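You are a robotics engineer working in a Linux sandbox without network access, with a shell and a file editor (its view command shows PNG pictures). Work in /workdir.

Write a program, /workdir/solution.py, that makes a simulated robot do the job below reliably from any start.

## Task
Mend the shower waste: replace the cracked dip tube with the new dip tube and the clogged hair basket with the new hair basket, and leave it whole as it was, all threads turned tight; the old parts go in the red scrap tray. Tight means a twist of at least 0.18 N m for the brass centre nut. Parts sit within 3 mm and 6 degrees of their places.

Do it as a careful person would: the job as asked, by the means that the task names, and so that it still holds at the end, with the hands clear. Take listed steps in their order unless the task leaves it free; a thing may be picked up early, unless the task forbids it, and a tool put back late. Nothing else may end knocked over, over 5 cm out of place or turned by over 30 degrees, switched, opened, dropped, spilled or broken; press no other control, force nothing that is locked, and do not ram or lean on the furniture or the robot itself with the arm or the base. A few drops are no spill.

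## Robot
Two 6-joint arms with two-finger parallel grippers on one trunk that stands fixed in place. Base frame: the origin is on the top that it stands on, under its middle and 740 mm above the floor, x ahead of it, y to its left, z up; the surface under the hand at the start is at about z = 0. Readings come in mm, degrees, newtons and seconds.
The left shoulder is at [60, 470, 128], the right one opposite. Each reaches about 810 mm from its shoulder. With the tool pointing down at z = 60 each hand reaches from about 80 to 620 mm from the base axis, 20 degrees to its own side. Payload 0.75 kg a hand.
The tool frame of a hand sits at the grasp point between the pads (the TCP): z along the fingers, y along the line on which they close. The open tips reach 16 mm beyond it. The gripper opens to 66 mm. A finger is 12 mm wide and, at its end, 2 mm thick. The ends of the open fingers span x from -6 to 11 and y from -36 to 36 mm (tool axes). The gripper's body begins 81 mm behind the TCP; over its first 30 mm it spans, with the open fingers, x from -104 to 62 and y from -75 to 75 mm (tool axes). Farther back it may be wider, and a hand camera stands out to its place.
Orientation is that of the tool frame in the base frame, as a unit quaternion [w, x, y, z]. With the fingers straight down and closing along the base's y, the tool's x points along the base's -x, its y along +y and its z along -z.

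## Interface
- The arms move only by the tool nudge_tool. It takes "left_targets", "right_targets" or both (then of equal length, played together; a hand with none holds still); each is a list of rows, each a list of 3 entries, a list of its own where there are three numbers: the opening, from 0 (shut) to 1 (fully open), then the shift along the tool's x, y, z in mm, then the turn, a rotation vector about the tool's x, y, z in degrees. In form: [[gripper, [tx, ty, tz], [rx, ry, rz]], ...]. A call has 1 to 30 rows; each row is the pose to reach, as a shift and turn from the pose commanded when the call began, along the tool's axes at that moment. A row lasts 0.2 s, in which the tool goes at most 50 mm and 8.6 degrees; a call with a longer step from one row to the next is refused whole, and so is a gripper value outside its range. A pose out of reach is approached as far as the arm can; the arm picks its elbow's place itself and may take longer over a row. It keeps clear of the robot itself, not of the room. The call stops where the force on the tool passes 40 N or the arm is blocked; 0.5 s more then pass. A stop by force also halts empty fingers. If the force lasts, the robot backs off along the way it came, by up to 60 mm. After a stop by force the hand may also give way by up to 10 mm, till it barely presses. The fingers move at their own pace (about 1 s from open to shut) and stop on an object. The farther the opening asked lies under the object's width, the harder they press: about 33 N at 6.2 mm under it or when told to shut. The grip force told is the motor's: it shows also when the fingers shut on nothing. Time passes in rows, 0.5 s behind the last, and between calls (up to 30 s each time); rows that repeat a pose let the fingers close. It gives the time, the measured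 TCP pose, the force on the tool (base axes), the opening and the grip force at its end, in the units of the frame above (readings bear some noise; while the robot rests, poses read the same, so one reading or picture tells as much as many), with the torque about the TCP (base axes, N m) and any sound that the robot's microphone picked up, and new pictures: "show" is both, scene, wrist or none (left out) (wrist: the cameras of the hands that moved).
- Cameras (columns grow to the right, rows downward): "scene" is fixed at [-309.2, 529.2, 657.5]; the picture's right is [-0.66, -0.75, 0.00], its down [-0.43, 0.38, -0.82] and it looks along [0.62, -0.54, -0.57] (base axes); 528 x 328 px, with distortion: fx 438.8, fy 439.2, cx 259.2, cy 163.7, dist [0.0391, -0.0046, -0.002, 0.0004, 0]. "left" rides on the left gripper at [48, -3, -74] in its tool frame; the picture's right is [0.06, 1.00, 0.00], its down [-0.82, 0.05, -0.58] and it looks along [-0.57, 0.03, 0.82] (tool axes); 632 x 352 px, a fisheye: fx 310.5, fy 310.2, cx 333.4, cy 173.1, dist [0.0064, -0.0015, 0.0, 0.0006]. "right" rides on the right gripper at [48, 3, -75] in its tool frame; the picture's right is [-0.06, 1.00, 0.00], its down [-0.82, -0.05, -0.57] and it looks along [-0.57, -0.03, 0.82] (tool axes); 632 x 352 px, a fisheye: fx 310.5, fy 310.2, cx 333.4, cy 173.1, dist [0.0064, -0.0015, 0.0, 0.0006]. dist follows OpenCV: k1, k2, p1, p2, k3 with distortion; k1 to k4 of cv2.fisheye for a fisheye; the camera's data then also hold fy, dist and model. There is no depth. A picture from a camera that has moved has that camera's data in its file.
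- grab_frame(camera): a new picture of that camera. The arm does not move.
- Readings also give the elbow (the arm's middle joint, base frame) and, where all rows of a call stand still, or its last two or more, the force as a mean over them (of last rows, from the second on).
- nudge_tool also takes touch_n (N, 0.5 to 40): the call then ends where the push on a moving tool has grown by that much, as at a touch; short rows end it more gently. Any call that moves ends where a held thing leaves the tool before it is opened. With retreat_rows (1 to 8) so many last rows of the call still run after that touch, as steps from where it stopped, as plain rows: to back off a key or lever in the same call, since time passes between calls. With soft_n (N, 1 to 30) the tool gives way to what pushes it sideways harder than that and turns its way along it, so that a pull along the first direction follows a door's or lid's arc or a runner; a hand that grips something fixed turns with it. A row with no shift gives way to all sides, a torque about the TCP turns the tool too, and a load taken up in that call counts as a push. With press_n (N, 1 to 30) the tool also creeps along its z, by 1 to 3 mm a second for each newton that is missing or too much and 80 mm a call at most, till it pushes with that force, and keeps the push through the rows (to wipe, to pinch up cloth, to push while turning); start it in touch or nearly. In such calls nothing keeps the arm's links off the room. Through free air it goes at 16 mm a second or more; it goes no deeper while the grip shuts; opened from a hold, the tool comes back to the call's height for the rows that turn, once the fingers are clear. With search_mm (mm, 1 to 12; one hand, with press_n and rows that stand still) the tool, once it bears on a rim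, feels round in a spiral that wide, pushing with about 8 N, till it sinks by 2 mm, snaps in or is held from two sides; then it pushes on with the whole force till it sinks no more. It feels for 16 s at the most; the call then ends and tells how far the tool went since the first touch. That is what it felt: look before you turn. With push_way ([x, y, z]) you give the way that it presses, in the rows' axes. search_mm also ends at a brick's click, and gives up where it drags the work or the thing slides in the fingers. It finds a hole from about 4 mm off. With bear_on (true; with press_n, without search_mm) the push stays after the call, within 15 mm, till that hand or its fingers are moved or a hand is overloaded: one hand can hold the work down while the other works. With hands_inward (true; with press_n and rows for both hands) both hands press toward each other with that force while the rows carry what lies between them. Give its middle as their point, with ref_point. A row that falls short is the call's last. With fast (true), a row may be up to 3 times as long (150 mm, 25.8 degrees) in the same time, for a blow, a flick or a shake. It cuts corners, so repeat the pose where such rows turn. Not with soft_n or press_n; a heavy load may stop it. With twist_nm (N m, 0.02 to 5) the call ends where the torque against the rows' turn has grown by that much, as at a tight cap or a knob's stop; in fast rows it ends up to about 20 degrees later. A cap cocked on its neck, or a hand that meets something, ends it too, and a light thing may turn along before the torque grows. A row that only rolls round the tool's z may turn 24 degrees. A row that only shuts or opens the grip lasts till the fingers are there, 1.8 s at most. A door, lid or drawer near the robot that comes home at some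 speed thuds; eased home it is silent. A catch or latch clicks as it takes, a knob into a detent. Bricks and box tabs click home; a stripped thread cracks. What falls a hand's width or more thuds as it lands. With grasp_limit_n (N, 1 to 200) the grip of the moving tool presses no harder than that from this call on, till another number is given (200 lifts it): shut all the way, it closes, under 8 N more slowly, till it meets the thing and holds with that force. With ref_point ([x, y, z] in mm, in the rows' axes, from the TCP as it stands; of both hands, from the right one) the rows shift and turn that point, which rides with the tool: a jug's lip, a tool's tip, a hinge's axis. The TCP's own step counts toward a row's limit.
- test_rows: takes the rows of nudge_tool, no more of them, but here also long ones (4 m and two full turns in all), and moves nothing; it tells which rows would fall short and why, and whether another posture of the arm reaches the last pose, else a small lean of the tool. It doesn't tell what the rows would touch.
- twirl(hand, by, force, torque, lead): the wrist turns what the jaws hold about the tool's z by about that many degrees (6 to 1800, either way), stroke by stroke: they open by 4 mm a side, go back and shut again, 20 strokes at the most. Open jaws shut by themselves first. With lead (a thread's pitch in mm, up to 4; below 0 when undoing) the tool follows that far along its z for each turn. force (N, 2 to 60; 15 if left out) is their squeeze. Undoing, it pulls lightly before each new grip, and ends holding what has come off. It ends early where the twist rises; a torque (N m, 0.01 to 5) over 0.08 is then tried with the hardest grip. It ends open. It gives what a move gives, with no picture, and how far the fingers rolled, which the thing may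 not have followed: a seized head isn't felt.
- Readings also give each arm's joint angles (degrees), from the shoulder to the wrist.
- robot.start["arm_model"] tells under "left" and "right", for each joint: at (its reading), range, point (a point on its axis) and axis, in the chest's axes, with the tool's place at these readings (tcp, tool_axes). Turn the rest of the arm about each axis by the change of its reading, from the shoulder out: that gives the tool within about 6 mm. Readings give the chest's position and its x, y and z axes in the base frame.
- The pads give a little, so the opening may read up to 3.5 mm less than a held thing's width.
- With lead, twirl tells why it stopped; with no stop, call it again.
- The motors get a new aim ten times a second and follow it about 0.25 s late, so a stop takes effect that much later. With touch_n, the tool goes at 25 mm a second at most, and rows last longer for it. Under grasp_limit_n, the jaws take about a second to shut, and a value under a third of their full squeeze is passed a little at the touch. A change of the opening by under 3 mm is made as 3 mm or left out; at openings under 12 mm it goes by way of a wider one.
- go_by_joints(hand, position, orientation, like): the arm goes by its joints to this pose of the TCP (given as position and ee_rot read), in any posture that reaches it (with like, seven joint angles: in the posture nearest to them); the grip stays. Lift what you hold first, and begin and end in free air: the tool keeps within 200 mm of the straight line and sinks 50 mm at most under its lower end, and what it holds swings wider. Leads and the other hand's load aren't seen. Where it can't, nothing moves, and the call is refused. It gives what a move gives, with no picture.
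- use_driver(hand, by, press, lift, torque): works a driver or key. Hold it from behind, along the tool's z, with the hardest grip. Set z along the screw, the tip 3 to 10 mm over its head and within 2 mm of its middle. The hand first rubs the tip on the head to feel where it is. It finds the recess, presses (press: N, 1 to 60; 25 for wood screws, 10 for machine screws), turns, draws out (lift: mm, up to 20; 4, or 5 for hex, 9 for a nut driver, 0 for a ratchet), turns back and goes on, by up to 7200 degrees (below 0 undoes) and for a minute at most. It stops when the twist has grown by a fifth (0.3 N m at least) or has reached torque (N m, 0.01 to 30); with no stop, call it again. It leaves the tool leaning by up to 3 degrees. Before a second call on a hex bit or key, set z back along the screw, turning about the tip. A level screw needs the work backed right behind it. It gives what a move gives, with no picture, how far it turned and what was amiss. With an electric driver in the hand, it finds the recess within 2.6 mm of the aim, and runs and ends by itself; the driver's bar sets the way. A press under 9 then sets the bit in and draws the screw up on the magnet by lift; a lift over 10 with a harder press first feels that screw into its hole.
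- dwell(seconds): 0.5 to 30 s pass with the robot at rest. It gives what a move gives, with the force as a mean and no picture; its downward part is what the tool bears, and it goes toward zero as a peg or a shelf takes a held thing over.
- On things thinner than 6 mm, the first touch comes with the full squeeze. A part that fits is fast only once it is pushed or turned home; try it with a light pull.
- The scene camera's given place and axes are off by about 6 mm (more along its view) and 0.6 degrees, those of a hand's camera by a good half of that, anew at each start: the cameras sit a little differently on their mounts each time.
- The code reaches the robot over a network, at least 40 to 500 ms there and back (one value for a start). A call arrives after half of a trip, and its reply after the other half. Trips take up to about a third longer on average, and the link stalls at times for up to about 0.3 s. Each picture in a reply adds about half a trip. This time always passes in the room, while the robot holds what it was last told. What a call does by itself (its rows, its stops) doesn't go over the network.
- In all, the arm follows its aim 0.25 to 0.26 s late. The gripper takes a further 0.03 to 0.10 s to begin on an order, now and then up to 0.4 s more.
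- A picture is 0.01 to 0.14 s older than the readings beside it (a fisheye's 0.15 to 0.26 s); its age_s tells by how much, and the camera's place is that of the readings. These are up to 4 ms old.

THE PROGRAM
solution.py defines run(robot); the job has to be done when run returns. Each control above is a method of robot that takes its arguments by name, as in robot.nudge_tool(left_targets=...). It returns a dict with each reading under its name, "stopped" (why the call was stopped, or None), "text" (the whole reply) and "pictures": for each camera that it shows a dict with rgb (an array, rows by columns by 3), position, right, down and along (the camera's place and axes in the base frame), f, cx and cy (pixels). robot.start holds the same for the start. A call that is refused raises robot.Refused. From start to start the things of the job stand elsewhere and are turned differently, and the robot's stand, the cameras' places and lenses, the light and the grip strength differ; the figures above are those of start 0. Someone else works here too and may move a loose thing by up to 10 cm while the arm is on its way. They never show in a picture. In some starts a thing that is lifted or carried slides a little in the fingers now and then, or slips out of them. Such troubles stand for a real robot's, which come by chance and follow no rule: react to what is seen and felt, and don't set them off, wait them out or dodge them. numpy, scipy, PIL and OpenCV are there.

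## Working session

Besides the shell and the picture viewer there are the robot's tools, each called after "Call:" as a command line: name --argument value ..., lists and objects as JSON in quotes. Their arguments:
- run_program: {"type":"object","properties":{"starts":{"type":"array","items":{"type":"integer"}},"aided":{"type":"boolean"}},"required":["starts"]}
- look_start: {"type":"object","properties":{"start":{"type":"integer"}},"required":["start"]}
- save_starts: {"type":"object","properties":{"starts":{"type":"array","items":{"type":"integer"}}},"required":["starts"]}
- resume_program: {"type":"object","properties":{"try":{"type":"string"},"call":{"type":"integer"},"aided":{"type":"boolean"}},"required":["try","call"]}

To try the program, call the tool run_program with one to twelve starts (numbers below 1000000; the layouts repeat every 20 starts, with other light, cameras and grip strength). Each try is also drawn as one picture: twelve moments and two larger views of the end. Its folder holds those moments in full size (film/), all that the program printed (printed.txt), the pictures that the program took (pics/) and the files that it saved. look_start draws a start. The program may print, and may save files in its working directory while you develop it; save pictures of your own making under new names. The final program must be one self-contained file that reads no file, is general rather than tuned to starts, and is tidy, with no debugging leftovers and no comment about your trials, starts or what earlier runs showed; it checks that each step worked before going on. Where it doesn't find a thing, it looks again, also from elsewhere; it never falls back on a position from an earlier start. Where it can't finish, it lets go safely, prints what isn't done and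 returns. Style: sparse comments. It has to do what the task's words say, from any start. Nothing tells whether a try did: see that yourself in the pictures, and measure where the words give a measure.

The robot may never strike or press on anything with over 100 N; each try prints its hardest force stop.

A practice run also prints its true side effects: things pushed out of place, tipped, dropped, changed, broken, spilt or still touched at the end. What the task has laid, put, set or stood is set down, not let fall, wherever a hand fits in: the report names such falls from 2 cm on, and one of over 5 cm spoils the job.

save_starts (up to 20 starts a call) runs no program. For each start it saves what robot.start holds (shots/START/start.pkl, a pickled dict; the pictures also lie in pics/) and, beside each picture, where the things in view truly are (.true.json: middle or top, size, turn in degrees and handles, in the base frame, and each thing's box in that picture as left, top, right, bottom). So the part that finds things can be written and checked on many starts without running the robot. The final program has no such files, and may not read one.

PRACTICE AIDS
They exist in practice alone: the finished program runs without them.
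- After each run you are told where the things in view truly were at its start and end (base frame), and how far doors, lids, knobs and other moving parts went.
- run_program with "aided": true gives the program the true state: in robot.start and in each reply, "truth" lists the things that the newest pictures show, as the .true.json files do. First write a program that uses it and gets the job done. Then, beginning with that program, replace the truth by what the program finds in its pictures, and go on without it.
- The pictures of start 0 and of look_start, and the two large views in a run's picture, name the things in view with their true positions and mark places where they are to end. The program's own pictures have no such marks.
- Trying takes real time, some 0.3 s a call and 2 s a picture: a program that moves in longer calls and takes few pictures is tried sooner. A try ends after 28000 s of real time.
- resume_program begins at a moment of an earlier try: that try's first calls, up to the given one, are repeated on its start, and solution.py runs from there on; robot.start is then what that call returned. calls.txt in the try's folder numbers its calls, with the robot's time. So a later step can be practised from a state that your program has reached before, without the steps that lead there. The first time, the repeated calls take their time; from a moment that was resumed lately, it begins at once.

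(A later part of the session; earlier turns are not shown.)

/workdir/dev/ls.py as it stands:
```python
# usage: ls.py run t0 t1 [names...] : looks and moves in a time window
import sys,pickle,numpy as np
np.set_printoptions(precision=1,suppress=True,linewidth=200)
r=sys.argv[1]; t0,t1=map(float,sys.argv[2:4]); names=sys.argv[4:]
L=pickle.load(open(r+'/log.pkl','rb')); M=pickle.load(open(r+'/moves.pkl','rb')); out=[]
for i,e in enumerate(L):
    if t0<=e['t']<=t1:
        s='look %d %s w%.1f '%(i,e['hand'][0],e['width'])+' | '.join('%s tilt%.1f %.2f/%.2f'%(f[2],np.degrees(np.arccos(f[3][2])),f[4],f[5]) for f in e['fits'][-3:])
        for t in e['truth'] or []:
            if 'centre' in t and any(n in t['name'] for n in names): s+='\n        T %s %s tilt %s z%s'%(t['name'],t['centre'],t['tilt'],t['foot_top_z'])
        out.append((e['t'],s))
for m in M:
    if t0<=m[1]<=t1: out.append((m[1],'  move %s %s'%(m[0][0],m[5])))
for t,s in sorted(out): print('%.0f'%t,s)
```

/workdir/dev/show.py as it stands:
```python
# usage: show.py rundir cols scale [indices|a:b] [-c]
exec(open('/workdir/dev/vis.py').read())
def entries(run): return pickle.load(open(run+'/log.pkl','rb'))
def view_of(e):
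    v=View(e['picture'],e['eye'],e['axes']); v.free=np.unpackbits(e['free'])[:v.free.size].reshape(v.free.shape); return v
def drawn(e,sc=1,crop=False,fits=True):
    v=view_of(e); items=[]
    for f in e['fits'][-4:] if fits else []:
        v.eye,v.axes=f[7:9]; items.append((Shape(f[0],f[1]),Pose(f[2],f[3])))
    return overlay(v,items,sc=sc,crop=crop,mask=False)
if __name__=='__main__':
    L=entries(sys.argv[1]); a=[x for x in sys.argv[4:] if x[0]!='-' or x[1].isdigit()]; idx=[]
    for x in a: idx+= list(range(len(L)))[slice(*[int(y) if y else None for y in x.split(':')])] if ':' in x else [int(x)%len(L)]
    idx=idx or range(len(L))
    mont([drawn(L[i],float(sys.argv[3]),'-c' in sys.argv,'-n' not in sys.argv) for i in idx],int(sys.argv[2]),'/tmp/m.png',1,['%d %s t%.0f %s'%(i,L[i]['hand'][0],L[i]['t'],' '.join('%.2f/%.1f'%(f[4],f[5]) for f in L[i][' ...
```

```bash
cd /workdir; ls -la --time-style=full-iso runs/042_start*/dev.txt | cut -c30- | tr '\n' ' '; f(){ echo "== $1"; sed -n '/DROP/,$p' runs/042_start$1/dev.txt | sed 's/; the commanded pose.*//; s/the force on the tool changed by as much as was asked/touch/' | head -$2 | cut -c1-150; }; f 0 40; f 1 26; f 7 34; f 17 40
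```

```text
 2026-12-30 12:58:57.248644248 +0000 runs/042_start0/dev.txt  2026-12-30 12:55:16.954868485 +0000 runs/042_start1/dev.txt  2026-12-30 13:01:56.234887573 +0000 runs/042_start10/dev.txt  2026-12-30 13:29:13.886965863 +0000 runs/042_start11/dev.txt  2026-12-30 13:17:14.410931467 +0000 runs/042_start14/dev.txt  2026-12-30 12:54:04.974865044 +0000 runs/042_start17/dev.txt  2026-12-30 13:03:03.451490609 +0000 runs/042_start2/dev.txt  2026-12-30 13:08:24.722906145 +0000 runs/042_start3/dev.txt  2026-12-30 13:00:43.362884089 +0000 runs/042_start4/dev.txt  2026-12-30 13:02:26.210889006 +0000 runs/042_start5/dev.txt  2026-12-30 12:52:31.831611513 +0000 runs/042_start7/dev.txt  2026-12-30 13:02:31.198889244 +0000 runs/042_start9/dev.txt == 0
  DROP gap nut [300.9 -68.1 106.2]
131 t308 locate right nut
134 t312 search right nut
136 t317 examine right nut
examined 0.67 (array([302.1, -67.9,  67.9]), 133)
     T brass centre nut [293.0, -65.0, 66.0] yaw 3.0 tilt 48 [48.0, 85.0]
Again: the nut got away.
[s2.pkl call 142]
142 t342 undo_nut 
142 t342 pick_up right nut
grip cost 24.7 way 286 slope -110 lean 80 tool 23 room 1.3
145 t357 take right nut
  ! 157 381.6 right stopped in row 7 (right hand): touch
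  ! 158 383.4 right stopped in row 4 (right hand): touch
  ! 159 385.0 right stopped in row 3 (right hand): touch
Again: the nut could not be gripped.
[s2.pkl call 162]
162 t389 undo_nut 
162 t389 pick_up right nut
grip cost 65.7 way 106 slope 80 lean -40 tool 53 room -3.8
166 t397 take right nut
Again: the nut could not be gripped.
[s2.pkl call 176]
176 t419 undo_nut 
176 t419 pick_up right nut
  ! 178 422.8 right right hand out of reach, approached as far as the arm can: row 4 (row 4: joint 5 at its end (1 is at the shoulder); short by 15.0 
grip cost 67.1 way 391 slope 135 lean -95 tool 52 room -2.1
180 t429 take right nut
  ! 184 442.3 right right hand out of reach, approached as far as the arm can: row 1 (row 1: joint 6 at its end (1 is at the shoulder); short by 8.0 m
  ! 185 443.3 right right hand out of reach, approached as far as the arm can: row 1 (row 1: joint 6 at its end (1 is at the shoulder); short by 8.0 m
Again: the nut could not be gripped.
[s2.pkl call 188]
188 t447 undo_nut 
188 t447 pick_up right nut
grip cost 66.9 way 196 slope 145 lean -100 tool 56 room -1.9
192 t459 take right nut
  ! 197 470.8 right stopped in row 5 (right hand): touch
  ! 198 472.4 right stopped in row 2 (right hand): touch
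  ! 199 474.2 right stopped in row 4 (right hand): touch
  ! 202 478.0 right right hand out of reach, approached as far as the arm can: row 4 (row 4: joint 5 at its end (1 is at the shoulder); short by 5.0 m
== 1
  DROP tilt nut [ 175.8 -143.3   55.7]
126 t289 locate right nut
129 t292 search right nut
131 t295 examine right nut
examined 0.74 (array([ 110. , -126. ,    4.4]), 178)
     T brass centre nut [98.0, -128.0, 7.0] yaw -104.0 tilt 180 [0.0, 14.0]
Again: the nut got away.
[s2.pkl call 137]
137 t312 undo_nut 
137 t312 pick_up right nut
grip cost 29.2 way 279 slope 150 lean -105 tool 30 room 5.3
140 t322 take right nut
  ! 143 332.0 right right hand out of reach, approached as far as the arm can: row 1 (row 1: the arm would meet the robot's body; short by 14.0 mm and
  ! 144 332.9 right right hand out of reach, approached as far as the arm can: row 1 (row 1: the arm would meet the robot's body; short by 19.0 mm and
  ! 147 335.9 right right hand out of reach, approached as far as the arm can: row 1 (row 1: the arm would meet the robot's body; short by 5.0 mm and 
Again: the nut could not be gripped.
[s2.pkl call 147]
147 t336 undo_nut 
147 t336 pick_up right nut
grip cost 29.2 way 279 slope 150 lean -105 tool 30 room 5.8
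150 t344 take right nut
  ! 153 354.2 right right hand out of reach, approached as far as the arm can: row 1 (row 1: the arm would meet the robot's body; short by 4.0 mm and 
  ! 154 355.1 right right hand out of reach, approached as far as the arm can: row 1 (row 1: the arm would meet the robot's body; short by 19.0 mm and
Again: the nut could not be gripped.
[s2.pkl call 157]
157 t359 undo_nut 
== 7
  DROP flange cover [239.5 -36.9 111.5]
72 t149 locate right cover
75 t152 search right cover
77 t157 examine right cover
examined 0.56 (array([261.2, -18.7,  92.7]), 0)
83 t174 examine right cover
examined 0.15 (array([279.8, -24. ,  36.5]), 28)
Again: the cover got away.
[s1.pkl call 91]
91 t208 open_cover 
91 t208 pick_up right cover
grip cost -18.0 way 0 slope 0 lean 0 tool 0 room 10.4
93 t214 take right cover
Again: the cover could not be gripped.
[s1.pkl call 108]
108 t236 open_cover 
108 t236 pick_up right cover
grip cost -18.0 way 0 slope 0 lean 0 tool 0 room 10.1
110 t238 take right cover
Again: the cover could not be gripped.
[s1.pkl call 129]
129 t266 open_cover 
129 t266 pick_up right cover
grip cost -18.0 way 0 slope 0 lean 0 tool 0 room 9.5
131 t268 take right cover
Again: the cover could not be gripped.
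[s1.pkl call 146]
146 t289 open_cover 
146 t289 pick_up right cover
grip cost -18.0 way 0 slope 0 lean 0 tool 0 room 9.3
148 t291 take right cover
Again: the cover could not be gripped.
[s1.pkl call 164]
164 t314 open_cover 
== 17
  DROP flange cover [226.1  29.9 112.3]
74 t171 locate left cover
77 t176 search left cover
79 t181 examine left cover
examined 0.32 (array([74.9, 78.8,  4.8]), 1)
     T chrome waste cover [78.0, 94.0, 23.0] yaw 115.0 tilt 180 [0.0, 45.0]
90 t210 examine left cover
examined 0.59 (array([267.5,  10.9,  91.8]), 1)
     T chrome waste cover [78.0, 94.0, 23.0] yaw 115.0 tilt 180 [0.0, 45.0]
Again: the cover got away.
[s1.pkl call 97]
97 t234 open_cover 
97 t234 pick_up left cover
grip cost -18.0 way 0 slope 0 lean 0 tool 0 room 10.3
99 t248 take left cover
Again: the cover could not be gripped.
[s1.pkl call 115]
115 t275 open_cover 
115 t275 pick_up left cover
grip cost -18.0 way 0 slope 0 lean 0 tool 0 room 9.6
117 t278 take left cover
Again: the cover could not be gripped.
[s1.pkl call 134]
134 t306 open_cover 
134 t306 pick_up left cover
grip cost -18.0 way 0 slope 0 lean 0 tool 0 room 9.3
136 t309 take left cover
Again: the cover could not be gripped.
[s1.pkl call 145]
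145 t324 open_cover 
145 t324 pick_up left cover
grip cost -18.0 way 0 slope 0 lean 0 tool 0 room 9.6
147 t327 take left cover
Again: the cover could not be gripped.
[s1.pkl call 163]
163 t354 open_cover 
163 t354 pick_up left cover
grip cost -18.0 way 0 slope 0 lean 0 tool 0 room 9.5
165 t357 take left cover
Again: the cover could not be gripped.
```

```bash
cd /workdir; python3 dev/ls.py runs/042_start7 150 235 "cover" | grep -v move | cut -c1-200 | head -20; python3 dev/show.py runs/042_start7 3 1 -n 25 26 27 28 29 30
```

```text
157 look 23 r w66.0 [283.6  -0.2  10.8] tilt1.8 0.55/1.00
163 look 24 r w66.0 [261.2 -18.8  70.1] tilt0.2 0.60/0.94 | [252.2 -22.8  65.5] tilt27.3 0.27/0.95 | [260.8 -29.9  62.7] tilt29.5 0.27/1.00
170 look 25 r w66.0 [274.8 -26.2  68.2] tilt1.5 0.48/0.94 | [258.7 -33.2  70.1] tilt26.2 0.22/0.96 | [275.1 -36.9  64.4] tilt28.0 0.24/0.99
174 look 26 r w66.0 [266.1 -26.6  69.7] tilt0.3 0.60/0.92 | [256.6 -30.7  66.2] tilt28.9 0.27/0.93 | [269.7 -35.   62.1] tilt27.6 0.26/0.96
186 look 27 r w66.0 [265.1 -21.4  36.4] tilt35.1 0.13/0.84 | [271.7  -6.6  21.9] tilt27.3 0.09/1.00 | [281.3 -20.8  21.6] tilt31.3 0.58/0.92
193 look 28 r w66.0 [255.8 -22.2  37.5] tilt36.5 0.30/0.46 | [267.   -5.3  20.4] tilt25.4 0.00/0.00 | [285.3 -11.   21.1] tilt30.9 0.12/1.00
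198 look 29 r w66.0 [263.8 -19.4  36.4] tilt35.5 0.13/0.78 | [266.5 -10.1  22. ] tilt27.5 0.40/0.62 | [284.1 -12.7  20.7] tilt30.3 0.16/1.00
208 look 30 r w66.0 [288.3  13.1   8.7] tilt1.8 0.51/1.00
214 look 31 r w66.0 [262.7 -16.   67.1] tilt0.1 0.67/0.86 | [293.7 -15.2  -0. ] tilt0.0 0.28/1.00
224 look 32 r w43.0 [260.5 -15.5  66.2] tilt0.3 0.46/0.64
231 look 33 r w43.0 [260.4 -15.4  65.5] tilt0.5 0.47/0.64
```

View /tmp/m.png

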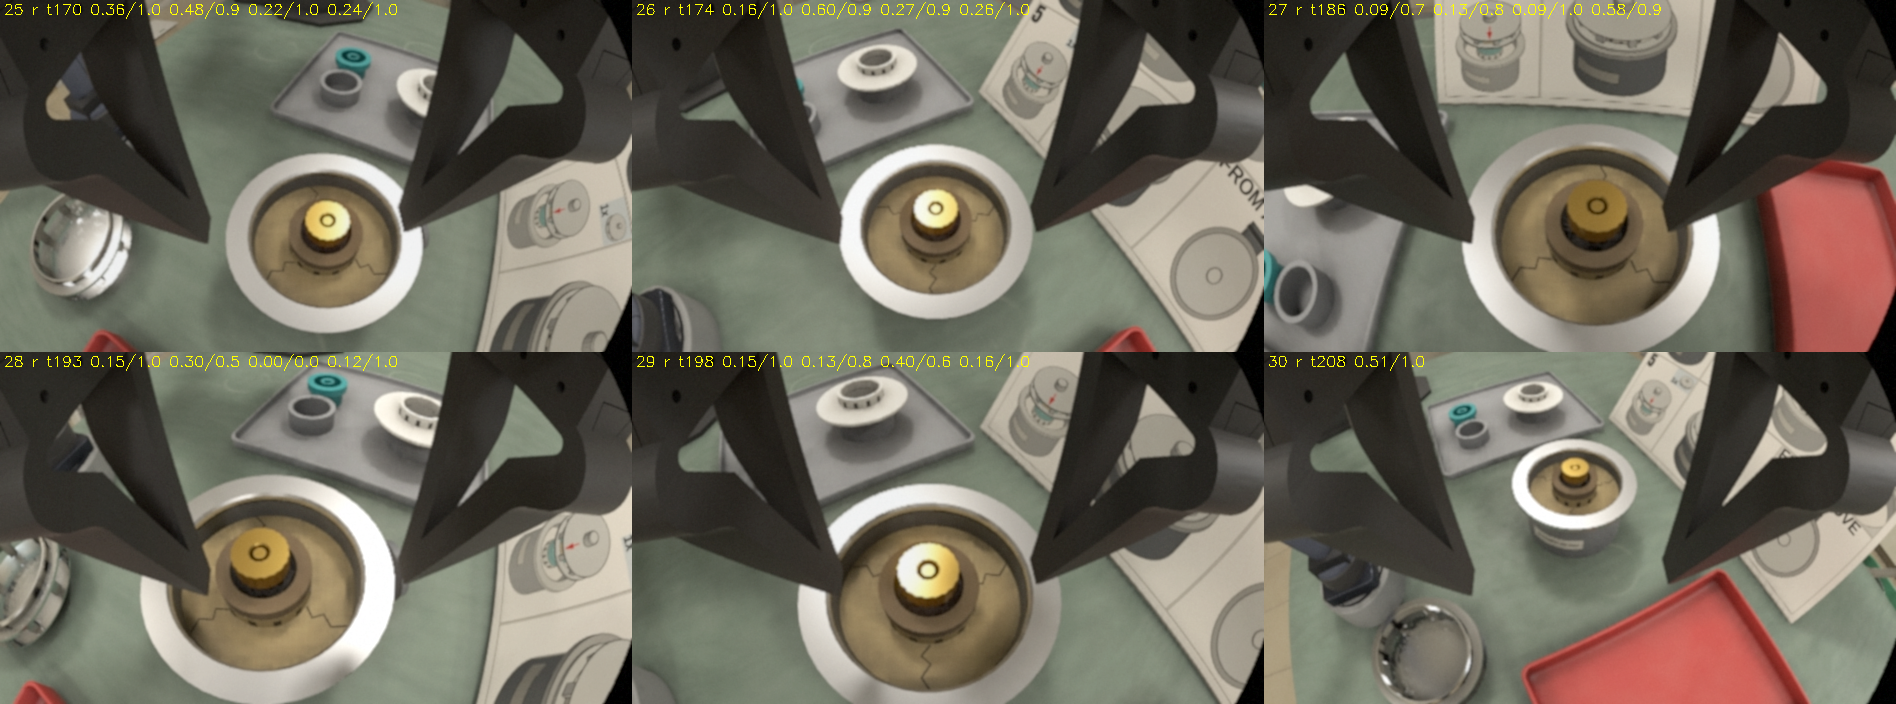

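```bash
cd /workdir; ls; wc -l src/*.py; cat dev/b.sh dev/mk.sh; cat src/a_head.py
```

```text
__pycache__
dev
old
pics
runs
shots
solution.py
src
start0
   63 src/a_head.py
  374 src/b_vision.py
  236 src/c_arm.py
  728 src/d_job.py
 1401 total
#!/bin/bash
# dev build: dev/b.sh ["python line to append"]
cd /workdir; echo "$1" > /tmp/extra.py; dev/mk.sh src/d_job.py dev/log.py /tmp/extra.py
#!/bin/bash
# usage: dev/mk.sh file...  -> solution.py from src parts a..c plus the given files
cd /workdir; cat src/a_head.py src/b_vision.py src/c_arm.py "$@" > solution.py; python3 -m py_compile solution.py
"""Mends a shower waste: takes it apart, swaps the dip tube and the hair basket, and builds it up again.

All parts are round, so they are found by fitting their circular edges to the hand cameras' pictures.
The arms first calibrate themselves on the waste. The nearer one works the cover and the nut while the other holds
the body down; the right one clears away the old parts and the left one brings the new.
"""
from contextlib import suppress
from functools import lru_cache

import cv2
import numpy as np
from scipy.optimize import least_squares
from scipy.spatial.transform import Rotation

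UP = np.array([0.0, 0.0, 1.0])


def unit(v):
    v = np.asarray(v, float)
    return v / np.linalg.norm(v)


def norm(v):
    return float(np.linalg.norm(v))


def angle(a, b):
    return float(np.degrees(np.arccos(np.clip(unit(a) @ unit(b), -1, 1))))


def turn(vector):
    return Rotation.from_rotvec(vector, degrees=True).as_matrix()


def turn_of(matrix):
    return Rotation.from_matrix(matrix).as_rotvec(degrees=True)


def swing(a, b):
    """The least rotation that takes direction a to b."""
    c = np.cross(a, b)
    return turn(unit(c if norm(c) > 1e-9 else [1, 0, 0]) * angle(a, b))


def frame(z, y):
    z = unit(z)
    y = unit(y - z * (y @ z))
    return np.column_stack([np.cross(y, z), y, z])


def heading(degrees):
    return np.array([np.cos(np.radians(degrees)), np.sin(np.radians(degrees)), 0.0])


def bearing(v):
    return float(np.degrees(np.arctan2(v[1], v[0])))


def down(yaw, tilt=0.0):
    """Fingers down, the hand camera looking toward the given bearing; tilt swings the tips that way."""
    return turn(-tilt * heading(yaw + 90)) @ frame(-UP, heading(yaw + 90))
```

```bash
cd /workdir; cat src/b_vision.py
```

```text
class Shape:
    """A round part: edges (radius, height, +1 if lighter inside, -1 if outside, else 0), solids (r0, r1, z0, z1)
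    and further rims (radius, height) that show when it is tipped."""

    def __init__(self, edges, solids, rims=(), walls=False):
        self.edges, self.solids, self.rims, self.walls = edges, solids, rims, walls
        self.radius = max(s[1] for s in solids)
        self.height = max(s[3] for s in solids)

    def carrying(self, other, z, seen=True):
        edges = [(r, h + z, s) for r, h, s in other.edges] if seen else []
        return Shape(self.edges + edges, self.solids + [(a, b, c + z, d + z) for a, b, c, d in other.solids])

    def all_round(self):
        return Shape([(r, z, 0) for r, z, *_ in (*self.edges, *self.rims)], self.solids, walls=True)

    def extent(self, pose):
        """The heights of its lowest and its highest point."""
        heights = [pose.at(z)[2] + r * norm(pose.axis[:2]) * side for _, r, *ends in self.solids for z in ends for side in (1, -1)]
        return min(heights), max(heights)

    def gap(self, pose, points):
        q = (points - pose.foot) @ swing(UP, pose.axis)
        r, z = np.hypot(q[:, 0], q[:, 1]), q[:, 2]
        return min(np.max([r0 - r, r - r1, z0 - z, z - z1], axis=0).min() for r0, r1, z0, z1 in self.solids)


BODY = Shape([(66, 74.5, 0), (66, 68.6, 0), (54.4, 0, 0)],
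             [(50.2, 66, 68.6, 74.5), (50.2, 54.4, 0, 68.6), (0, 54.4, 0, 4), (0, 4, 4, 89)])
TUBE = Shape([(49.5, 37, 1), (24, 48, 1), (20.3, 48, -1)], [(20.3, 49.5, 34, 37), (20.3, 24, 0, 48)],
             [(49.5, 34), (24, 0), (20.3, 0)])
BASKET = Shape([(24.5, 30, 0), (16.7, 30, -1), (8, 30, 1), (4.3, 30, -1), (18.9, 0, 0)],
               [(16.7, 24.5, 21, 30), (16.7, 18.9, 0, 21), (4.3, 8, 0, 30)], [(24.5, 21)])
OLD_BASKET = Shape([(24.5, 30, 0), (16.7, 30, -1), (24.5, 21, 0)], [(0, 24.5, 21, 30), (0, 18.9, 0, 21)], [(18.9, 0), (8, 30)])
NUT = Shape([(13.4, 14, 0), (13.4, 3, 0)], [(0, 13.4, 3, 14), (0, 8, 0, 3)])
BOSS = Shape([(8, 0, 0)], NUT.solids)
COVER = Shape([(58, 27.1, 0), (58, 7.7, 0), (10.8, 45.3, 0)],
              [(0, 58, 25.8, 27.1), (0, 30, 27, 30), (0, 58, 7.7, 9), (0, 48, 0, 7.7), (0, 10.8, 27, 45.3)])
SHUT = BODY.carrying(COVER, 67)
STAND = Shape([(32, 38, 0), (24.4, 38, -1), (32, 4, 0)], [(24.4, 32, 0, 38)])
SNAG = Shape([], [(0, 8, -40, 3)])

CELL = 4
CELLS = np.dstack(np.mgrid[-160:600:CELL, -600:600:CELL]).astype(float)


class Pose:
    """Where a round part is: the middle of its foot, its axis, and how well it was seen."""

    def __init__(self, foot, axis=UP, score=0.0, seen=0.0):
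        self.foot, self.axis, self.score, self.seen = np.array(foot, float), unit(axis), score, seen
        self.tipped = angle(axis, UP) > 6

    def at(self, height):
        return self.foot + self.axis * height

    def raised(self, height):
        return Pose(self.at(height), self.axis)

    def offset(self, point):
        """How far a point lies beside the axis, and how far along it."""
        along = float((point - self.foot) @ self.axis)
        return norm(point - self.at(along)), along


def leaning(yaw, lean):
    return Pose(0 * UP, -down(yaw, lean)[:, 2])


def hidden(points, eye, shape, pose, margin=-0.3):
    """Which points the shape's solids hide from the eye."""
    axes = swing(UP, pose.axis)
    p, e = (points - pose.foot) @ axes, (eye - pose.foot) @ axes
    d = e - p
    dz = np.where(abs(d[:, 2]) < 1e-6, 1e-6, d[:, 2])
    nearest = -(p[:, :2] * d[:, :2]).sum(1) / np.maximum((d[:, :2] ** 2).sum(1), 1e-9)
    out = np.zeros(len(p), bool)
    for r0, r1, z0, z1 in shape.solids:
        t = np.clip(np.sort([(z0 - margin - p[:, 2]) / dz, (z1 + margin - p[:, 2]) / dz], axis=0), 0, 1)
        r = [np.linalg.norm(p[:, :2] + d[:, :2] * k[:, None], axis=1) for k in (t[0], t[1], np.clip(nearest, *t))]
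        out |= (t[1] > t[0]) & (r[2] < r1 + margin) & (np.maximum(r[0], r[1]) > r0 - margin)
    return out


def circle(pose, radius, height):
    a = np.linspace(0, 2 * np.pi, 60)
    return pose.foot + np.column_stack([radius * np.cos(a), radius * np.sin(a), np.full(60, height)]) @ swing(UP, pose.axis).T


def tiles(spread):
    """Covers a wide area with squares: their middles and how far each reaches."""
    n = max(0, int(np.ceil((spread - 30) / 50)))
    middles = np.mgrid[-n:n + 1, -n:n + 1, 0:1].reshape(3, -1).T * 50.0
    return [(middle, 26 if n else spread) for middle in middles if norm(middle) < spread + 30]


def tints(lab):
    return lab[..., 1:] / (lab[..., :1] + 16)


def sample(image, uv):
    flat = uv.reshape(-1, uv.shape[-2], 2).astype(np.float32)
    out = cv2.remap(image, flat[..., 0], flat[..., 1], cv2.INTER_LINEAR, borderMode=cv2.BORDER_REPLICATE)
    return out.reshape(uv.shape[:-1] + image.shape[2:])


class View:
    """A picture of a hand camera, taken from eye; the columns of axes are its right, down and forward."""

    def __init__(self, picture, eye, axes):
        self.rgb, self.eye, self.axes = picture['rgb'], eye, axes
        self.focal = np.array([picture['f'], picture['fy']])
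        self.middle = np.array([picture['cx'], picture['cy']])
        self.dist = picture['dist']
        self.free = np.ones(self.rgb.shape[:2], np.uint8)
        self.free[:3] = self.free[-3:] = self.free[:, :3] = self.free[:, -3:] = 0
        lab = cv2.cvtColor(self.rgb.astype(np.float32) / 255, cv2.COLOR_RGB2Lab)
        self.lab = np.dstack([cv2.GaussianBlur(lab[..., k], (0, 0), s) for k, s in enumerate((0.7, 1.0, 1.0))])

    def pixels(self, q):
        r = np.maximum(np.hypot(q[..., 0], q[..., 1]), 1e-9)
        t = np.minimum(np.arctan2(r, q[..., 2]), 1.5)
        k, t2 = self.dist, t * t
        bent = t * (1 + t2 * (k[0] + t2 * (k[1] + t2 * (k[2] + t2 * k[3]))))
        return q[..., :2] * (bent / r)[..., None] * self.focal + self.middle

    def project(self, points):
        return self.pixels((points - self.eye) @ self.axes)

    def index(self, uv):
        h, w = self.free.shape
        return np.clip(uv[..., 1] + 0.5, 0, h - 1).astype(int), np.clip(uv[..., 0] + 0.5, 0, w - 1).astype(int)

    def block(self, outline):
        cv2.fillPoly(self.free, [np.round(self.project(outline)).astype(np.int32)], 0)

    def hide(self, shape, pose):
        rims = np.vstack([circle(pose, r + 2, z) for _, r, *heights in shape.solids for z in heights])
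        cv2.fillConvexPoly(self.free, cv2.convexHull(np.round(self.project(rims)).astype(np.int32)), 0)

    @lru_cache(maxsize=2)
    def edge_maps(self, blur):
        """Edge strength for 16 directions: either way, and getting darker along the direction."""
        gx, gy = (cv2.Sobel(self.lab, cv2.CV_32F, k, 1 - k, scale=0.25) for k in (1, 0))
        total = (gx * gx + gy * gy).sum(2) + 1e-3
        disc = cv2.getStructuringElement(cv2.MORPH_ELLIPSE, (2 * blur + 1, 2 * blur + 1))
        maps = np.zeros((32,) + self.free.shape, np.uint8)
        for k in range(8):
            g = gx * float(np.cos(k * np.pi / 8)) + gy * float(np.sin(k * np.pi / 8))
            power = (g * g).sum(2)
            strength = (255 * power / (power + 16) * (power / total) ** 2).astype(np.uint8)
            for slot, part in ((k, strength), (16 + k, strength * (g[..., 0] < 0)), (24 + k, strength * (g[..., 0] > 0))):
                maps[slot] = np.where(self.free, cv2.GaussianBlur(cv2.dilate(part, disc), (0, 0), 0.5 * blur), 64)
            maps[8 + k] = maps[k]
        return maps

    def outline(self, shape, pose, others=(), pitch=3.0):
        """Unhidden points of the shape's edges in its own axes, with their normals in the picture and their signs."""
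        axes, scale = swing(UP, pose.axis), self.focal[0] / norm(pose.at(shape.height / 2) - self.eye)
        points, tangents, signs = [], [], []
        for r, z, sign in shape.edges:
            a = np.linspace(0, 2 * np.pi, int(np.clip(2 * np.pi * r * scale / pitch, 10, 450 / pitch)), endpoint=False)
            points.append(np.column_stack([r * np.cos(a), r * np.sin(a), np.full(len(a), z)]))
            tangents.append(np.column_stack([-np.sin(a), np.cos(a), 0 * a]))
            signs.append(np.full(len(a), sign))
        eye = (self.eye - pose.foot) @ axes
        for _, r, z0, z1 in shape.solids * shape.walls:
            z = np.arange(z0 + 1, z1, pitch / scale)
            for side in (1, -1):
                way = bearing(eye) + side * np.degrees(np.arccos(r / max(r, norm(eye[:2]))))
                points.append(r * heading(way) + z[:, None] * UP)
                tangents.append(np.tile(UP, (len(z), 1)))
                signs.append(np.zeros(len(z), int))
        points, tangents, signs = np.vstack(points), np.vstack(tangents), np.concatenate(signs)
        world = pose.foot + points @ axes.T
        keep = ~hidden(world, self.eye, shape, pose)
        for other, where in others:
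            keep &= ~hidden(world, self.eye, other, where, 1.5)
        t = self.project(world + 0.1 * tangents @ axes.T) - self.project(world)
        normals = np.column_stack([-t[:, 1], t[:, 0]]) / np.maximum(np.linalg.norm(t, axis=1), 1e-9)[:, None]
        return points[keep], normals[keep], signs[keep]

    def candidates(self, shape, pose, spread, depth, others=(), count=3):
        """The best matches of the outline on a grid of places round the pose."""
        points, normals, signs = self.outline(shape, pose, others, 7.0)
        if len(points) < 8:
            return []
        ray = pose.at(shape.height) - self.eye
        blur = 2 if spread * self.focal[0] / norm(ray) > 20 else 1
        step = norm(ray) / self.focal[0] * (blur + 1)
        n, m = int(np.ceil(spread / step)), int(np.ceil(depth / (step * norm(ray) / shape.radius / 1.5)))
        grid = np.mgrid[-n:n + 1, -n:n + 1, -m:m + 1].reshape(3, -1).T * [step, step, depth / max(m, 1)]
        shifts = grid * [1, 1, 0] + grid[:, 2:] * ray / max(abs(ray[2]), 0.5 * norm(ray))
        sector = np.round(np.arctan2(normals[:, 1], normals[:, 0]) / (np.pi / 8)).astype(int)
        slot = np.where(signs == 0, sector % 16, 16 + (sector + 8 * (signs < 0)) % 16)
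        q = ((pose.foot + points @ swing(UP, pose.axis).T - self.eye) @ self.axes).astype(np.float32)
        rows, cols = self.index(self.pixels(q + (shifts @ self.axes).astype(np.float32)[:, None]))
        scores = self.edge_maps(blur)[slot, rows, cols].mean(1)
        found = []
        for _ in range(count):
            k = scores.argmax()
            found.append(Pose(pose.foot + shifts[k], pose.axis, float(scores[k])))
            scores[(abs(grid - grid[k]) <= [1.5 * step, 1.5 * step, 1.01 * depth / max(m, 1)]).all(1)] = 0
        return found

    def snap(self, uv, normals, signs, span):
        """How far along its normal the likeliest edge lies from each point, and its strength from 0 to 1."""
        s = np.arange(-span - 1.5, span + 1.6, 0.5)
        lab = sample(self.lab, uv[:, None] + normals[:, None] * s[:, None])
        g, s = lab[:, 4:] - lab[:, :-4], s[2:-2]
        size = np.linalg.norm(g, axis=2) * (g[..., 0] * signs[:, None] <= 0)
        left, mid, right = size[:, :-2], size[:, 1:-1], size[:, 2:]
        worth = mid / (mid + 8) * (mid >= left) * (mid >= right) * np.exp(-0.5 * (s[1:-1] / span) ** 2)
        i, k = np.arange(len(uv)), worth.argmax(1)
        a, b, c = left[i, k], mid[i, k], right[i, k]
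        fine = 0.25 * (c - a) / np.maximum(2 * b - a - c, 1e-3)
        return s[1:-1][k] + np.clip(fine, -0.25, 0.25), b * b / (b * b + 9) * (worth[i, k] > 0)

    def refine(self, shape, pose, prior, lean, depth, others=(), spans=(5, 4, 3, 2.5, 2, 1.5, 1.5)):
        """Draws the outline onto the picture's edges; lean and depth tell how far the prior may be off."""
        foot, axis, half = pose.foot, pose.axis, shape.height
        for span in spans:
            points, normals, signs = self.outline(shape, Pose(foot, axis), others)
            total, axes = len(points), swing(UP, axis)
            arms = (points - UP * half) @ axes.T
            world = foot + axis * half + arms
            keep = self.free[self.index(self.project(world))] > 0
            if keep.sum() < 15:
                return Pose(foot, axis)
            arms, world, normals, signs = arms[keep], world[keep], normals[keep], signs[keep]
            uv = self.project(world)
            gap, strength = self.snap(uv, normals, signs, span)
            pull = np.column_stack([((self.project(world + 0.1 * e) - uv) * normals).sum(1) * 10 for e in np.eye(3)])
            jacobian = np.column_stack([pull, np.cross(arms, pull) @ axes[:, :2] * np.pi / 180])
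            stiff = np.array([1e-3, 1e-3, 4 / depth ** 2, 4 / lean ** 2, 4 / lean ** 2])
            back = np.r_[prior.at(half) - foot - axis * half, turn_of(swing(axis, prior.axis)) @ axes[:, :2]]
            x = np.zeros(5)
            for width in (span, span / 2, span / 3, span / 3):
                w = strength / (1 + ((gap - jacobian @ x) / width) ** 2) ** 2
                x = np.linalg.solve(jacobian.T @ (jacobian * w[:, None]) + np.diag(stiff), jacobian.T @ (w * gap) + stiff * back)
            top = foot + axis * half + x[:3]
            axis = turn(axes[:, :2] @ x[3:]) @ axis
            foot = top - axis * half
        hits = strength * np.exp(-0.5 * ((gap - jacobian @ x) / 0.7) ** 2)
        return Pose(foot, axis, float(hits.sum() / (len(hits) + 8)), len(hits) / total)

    def fit(self, shape, prior, spread=12.0, depth=8.0, lean=3.0, others=()):
        """The best pose of the shape within about spread of the prior."""
        found = [pose for shift, reach in tiles(spread)
                 for pose in self.candidates(shape, Pose(prior.foot + shift, prior.axis), reach, depth, others)]
        found = sorted(found, key=lambda p: -p.score)[:4 + int(spread / 50)] + [prior]
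        fits = [self.refine(shape, p, prior, lean, depth, others) for p in found]
        return max(fits, key=lambda p: p.score * min(1, p.seen / 0.4))

    def guesses(self, thing, middle, spread, depth, step, others):
        """Likely poses of a thing that may be tipped, the best first; its axis is tried every step degrees."""
        shape = thing.shape.all_round()
        axes = [turn(tilt * heading(way)) @ UP for tilt in range(0, thing.tumble + 1, step)
                for way in np.linspace(0, 360, max(1, round(360 * np.sin(np.radians(tilt)) / step)), endpoint=False)]
        found = [pose for shift, reach in tiles(spread) for axis in axes
                 for pose in self.candidates(shape, Pose(middle + shift - axis * shape.height / 2, axis), reach, depth, (), 1)]
        found = sorted((p for p in found if shape.extent(p)[0] > -15), key=lambda p: -p.score)[:500]
        found = sorted(found, key=lambda p: -p.score * self.share(shape, p, thing.tint) * self.bare(shape, p, others))[:16]
        fits = [self.refine(shape, p, p, 20, 15, others) for p in found]
        return sorted(fits, key=lambda p: -self.merit(thing, p) * self.bare(shape, p, others))

    def bare(self, shape, pose, others):
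        """Less than 1 where the others would hide most of the shape."""
        return min(1, 2 * len(self.outline(shape, pose, others, 7.0)[0]) / (len(self.outline(shape, pose, (), 7.0)[0]) + 1))

    def support(self, shape, pose):
        """Above 0 where the picture bears out the shape's edges as they are, below 0 where it does not."""
        points, normals, signs = self.outline(shape, pose)
        if not len(points):
            return 0.0
        gap, strength = self.snap(self.project(pose.foot + points @ swing(UP, pose.axis).T), normals, signs, 1.5)
        return float((strength * (abs(gap) < 1.2) - 0.16).sum())

    def share(self, shape, pose, tint):
        """How much of the part shows this colour, regardless of brightness."""
        if tint is None:
            return 1.0
        points = np.vstack([circle(pose, r - 1.5, z) for _, r, z0, z1 in shape.solids for z in (z0 + 1, z1 - 1)])
        at = self.index(self.project(points))
        off = np.linalg.norm(tints(self.lab[at][self.free[at] > 0]) - tint, axis=1)
        return float((off < 0.13 + 0.25 * norm(tint)).sum() / (len(off) + 1))

    def merit(self, thing, pose):
        return pose.score * min(1, pose.seen / 0.3) * min(1, self.share(thing.shape, pose, thing.tint) / 0.5)

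    def ground(self, z):
        """The colours that the picture shows on a level plane, cell by cell, with weights that favour a steep view."""
        points = np.dstack([CELLS, np.full(CELLS.shape[:2], z)])
        at, rays = self.index(self.project(points)), points - self.eye
        rays /= np.linalg.norm(rays, axis=2)[..., None]
        return self.lab[at], self.free[at] * (rays[..., 2] < -0.4) * (rays @ self.axes[:, 2] > 0.55) * rays[..., 2] ** 6


def find_tray(views, last=None):
    """The red tray's middle and the bearing of its long side, or None."""
    votes, weights = np.zeros((2,) + CELLS.shape[:2], np.float32)
    for view in views:
        lab, weight = view.ground(14)
        red = (tints(lab)[..., 0] > 0.35) & (lab[..., 1] > 0.7 * lab[..., 2])
        weight *= red | (lab[..., 0] > 20)
        votes += weight * np.where(red, 1, -0.7)
        weights += weight
    votes /= np.maximum(weights, 1e-6)
    best, found = 300, None
    for way in np.arange(-90, 90, 3.0) + (last[1] if last else 0):
        inside = (abs(np.mgrid[-40:41, -40:41].transpose(1, 2, 0) * CELL @ turn(way * UP)[:2, :2]) < [122, 102]).all(2)
        score = cv2.filter2D(votes, -1, inside.astype(np.float32), borderType=cv2.BORDER_CONSTANT)
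        if last:
            score -= 0.5 * (np.linalg.norm(CELLS - last[0][:2], axis=2) + 2 * abs(way - last[1]))
        if score.max() > best:
            best, found = score.max(), (np.r_[CELLS.reshape(-1, 2)[score.argmax()], 4], way)
    return found


def find_room(views):
    """For each cell, how far the bare table top reaches round it; the top has the commonest colour."""
    labs, weights = (np.array(a) for a in zip(*(view.ground(0) for view in views)))
    weights *= labs[..., 0] > 18
    tint = tints(labs)
    top = np.median(tint[(weights > 0) & (CELLS[..., 0] < 150)], axis=0)
    bare = (weights * np.where(np.linalg.norm(tint - top, axis=3) < 0.08, 1, -1)).sum(0) > 0
    bare = cv2.medianBlur(bare.astype(np.uint8), 5)
    return cv2.distanceTransform(np.pad(bare, 1), cv2.DIST_L2, 5)[1:-1, 1:-1] * CELL


FINGER = np.array([[-8.74, 0, -25], [-1.86, 0, 16.6], [8.63, 0, 16.6], [16.0, 6.6, -12]])
FINGER_SHADOW = np.array([[-19, -1, -75], [-10, -1, -25], [-2.8, -1, 17.6], [9.6, -1, 17.6], [17, 6, -10], [23, 12, -30],
                          [27, 30, -38], [27, 70, -40], [-5, 70, -75]])


def finger_points(outline, width, side, steps):
    points = np.vstack([a + (b - a) * t[:, None] for a, b, t in zip(outline, outline[1:], steps)])
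    return (points + [0, width / 2, 0]) * [1, side, 1]


def camera_mount(picture, position, axes, width):
    """The camera's place and axes in the tool frame, from the outline of the open fingers, and the share that matched."""
    given = Rotation.from_matrix(np.column_stack([picture[k] for k in ('right', 'down', 'along')])).as_matrix()
    view = View(picture, (picture['position'] - position) @ axes, axes.T @ given)
    steps = [np.linspace(0, 0.95, 16), np.linspace(0.2, 0.8, 8), np.linspace(0.1, 1, 16)]
    ends = [np.vstack([finger_points(FINGER, width, s, [t + d for t in steps]) for s in (1, -1)]) for d in (0, 0.01)]
    q, ahead = ((p - view.eye) @ view.axes for p in ends)

    def seen(x, points=q):
        return view.pixels((points - x[:3]) @ turn(x[3:]))

    t = seen(np.zeros(6), ahead) - seen(np.zeros(6))
    normals = np.column_stack([t[:, 1], -t[:, 0]]) / np.linalg.norm(t, axis=1)[:, None] * np.repeat([1, -1], 40)[:, None]
    light = np.log(cv2.GaussianBlur(view.rgb.max(2).astype(np.float32), (0, 0), 0.7) + 10)
    grid = np.mgrid[-7:7.1:0.7, -7:7.1:0.7, -21:21.1:1.5].reshape(3, -1).T
    uv = view.pixels(q - grid[:, None])
    contrast = np.clip(sample(light, uv + 2.5 * normals) - sample(light, uv - 2.5 * normals), -0.6, 0.6)
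    x = np.r_[grid[contrast.mean(1).argmax()], 0, 0, 0]
    stiff = np.array([0.01, 0.01, 0.01, 3, 3, 3])
    for span in (5, 3, 2, 1.5, 1.5):
        uv = seen(x)
        gap, strength = view.snap(uv, normals, np.full(len(uv), -1), span)
        jacobian = np.column_stack([((seen(x + 0.01 * e) - uv) * normals).sum(1) * 100 for e in np.eye(6)])
        w = strength / (1 + (2 * gap / span) ** 2)
        x += np.linalg.solve(jacobian.T @ (jacobian * w[:, None]) + np.diag(stiff), jacobian.T @ (w * gap) - stiff * x)
    return view.eye + view.axes @ x[:3], view.axes @ turn(x[3:]), float(np.mean((abs(gap) < 0.8) & (strength > 0.3)))


def mask_fingers(view, position, axes, width):
    steps = [np.linspace(0, 1, 6)] * len(FINGER_SHADOW)
    for side in (1, -1):
        view.block(position + finger_points(FINGER_SHADOW, width, side, steps) @ axes.T)
```

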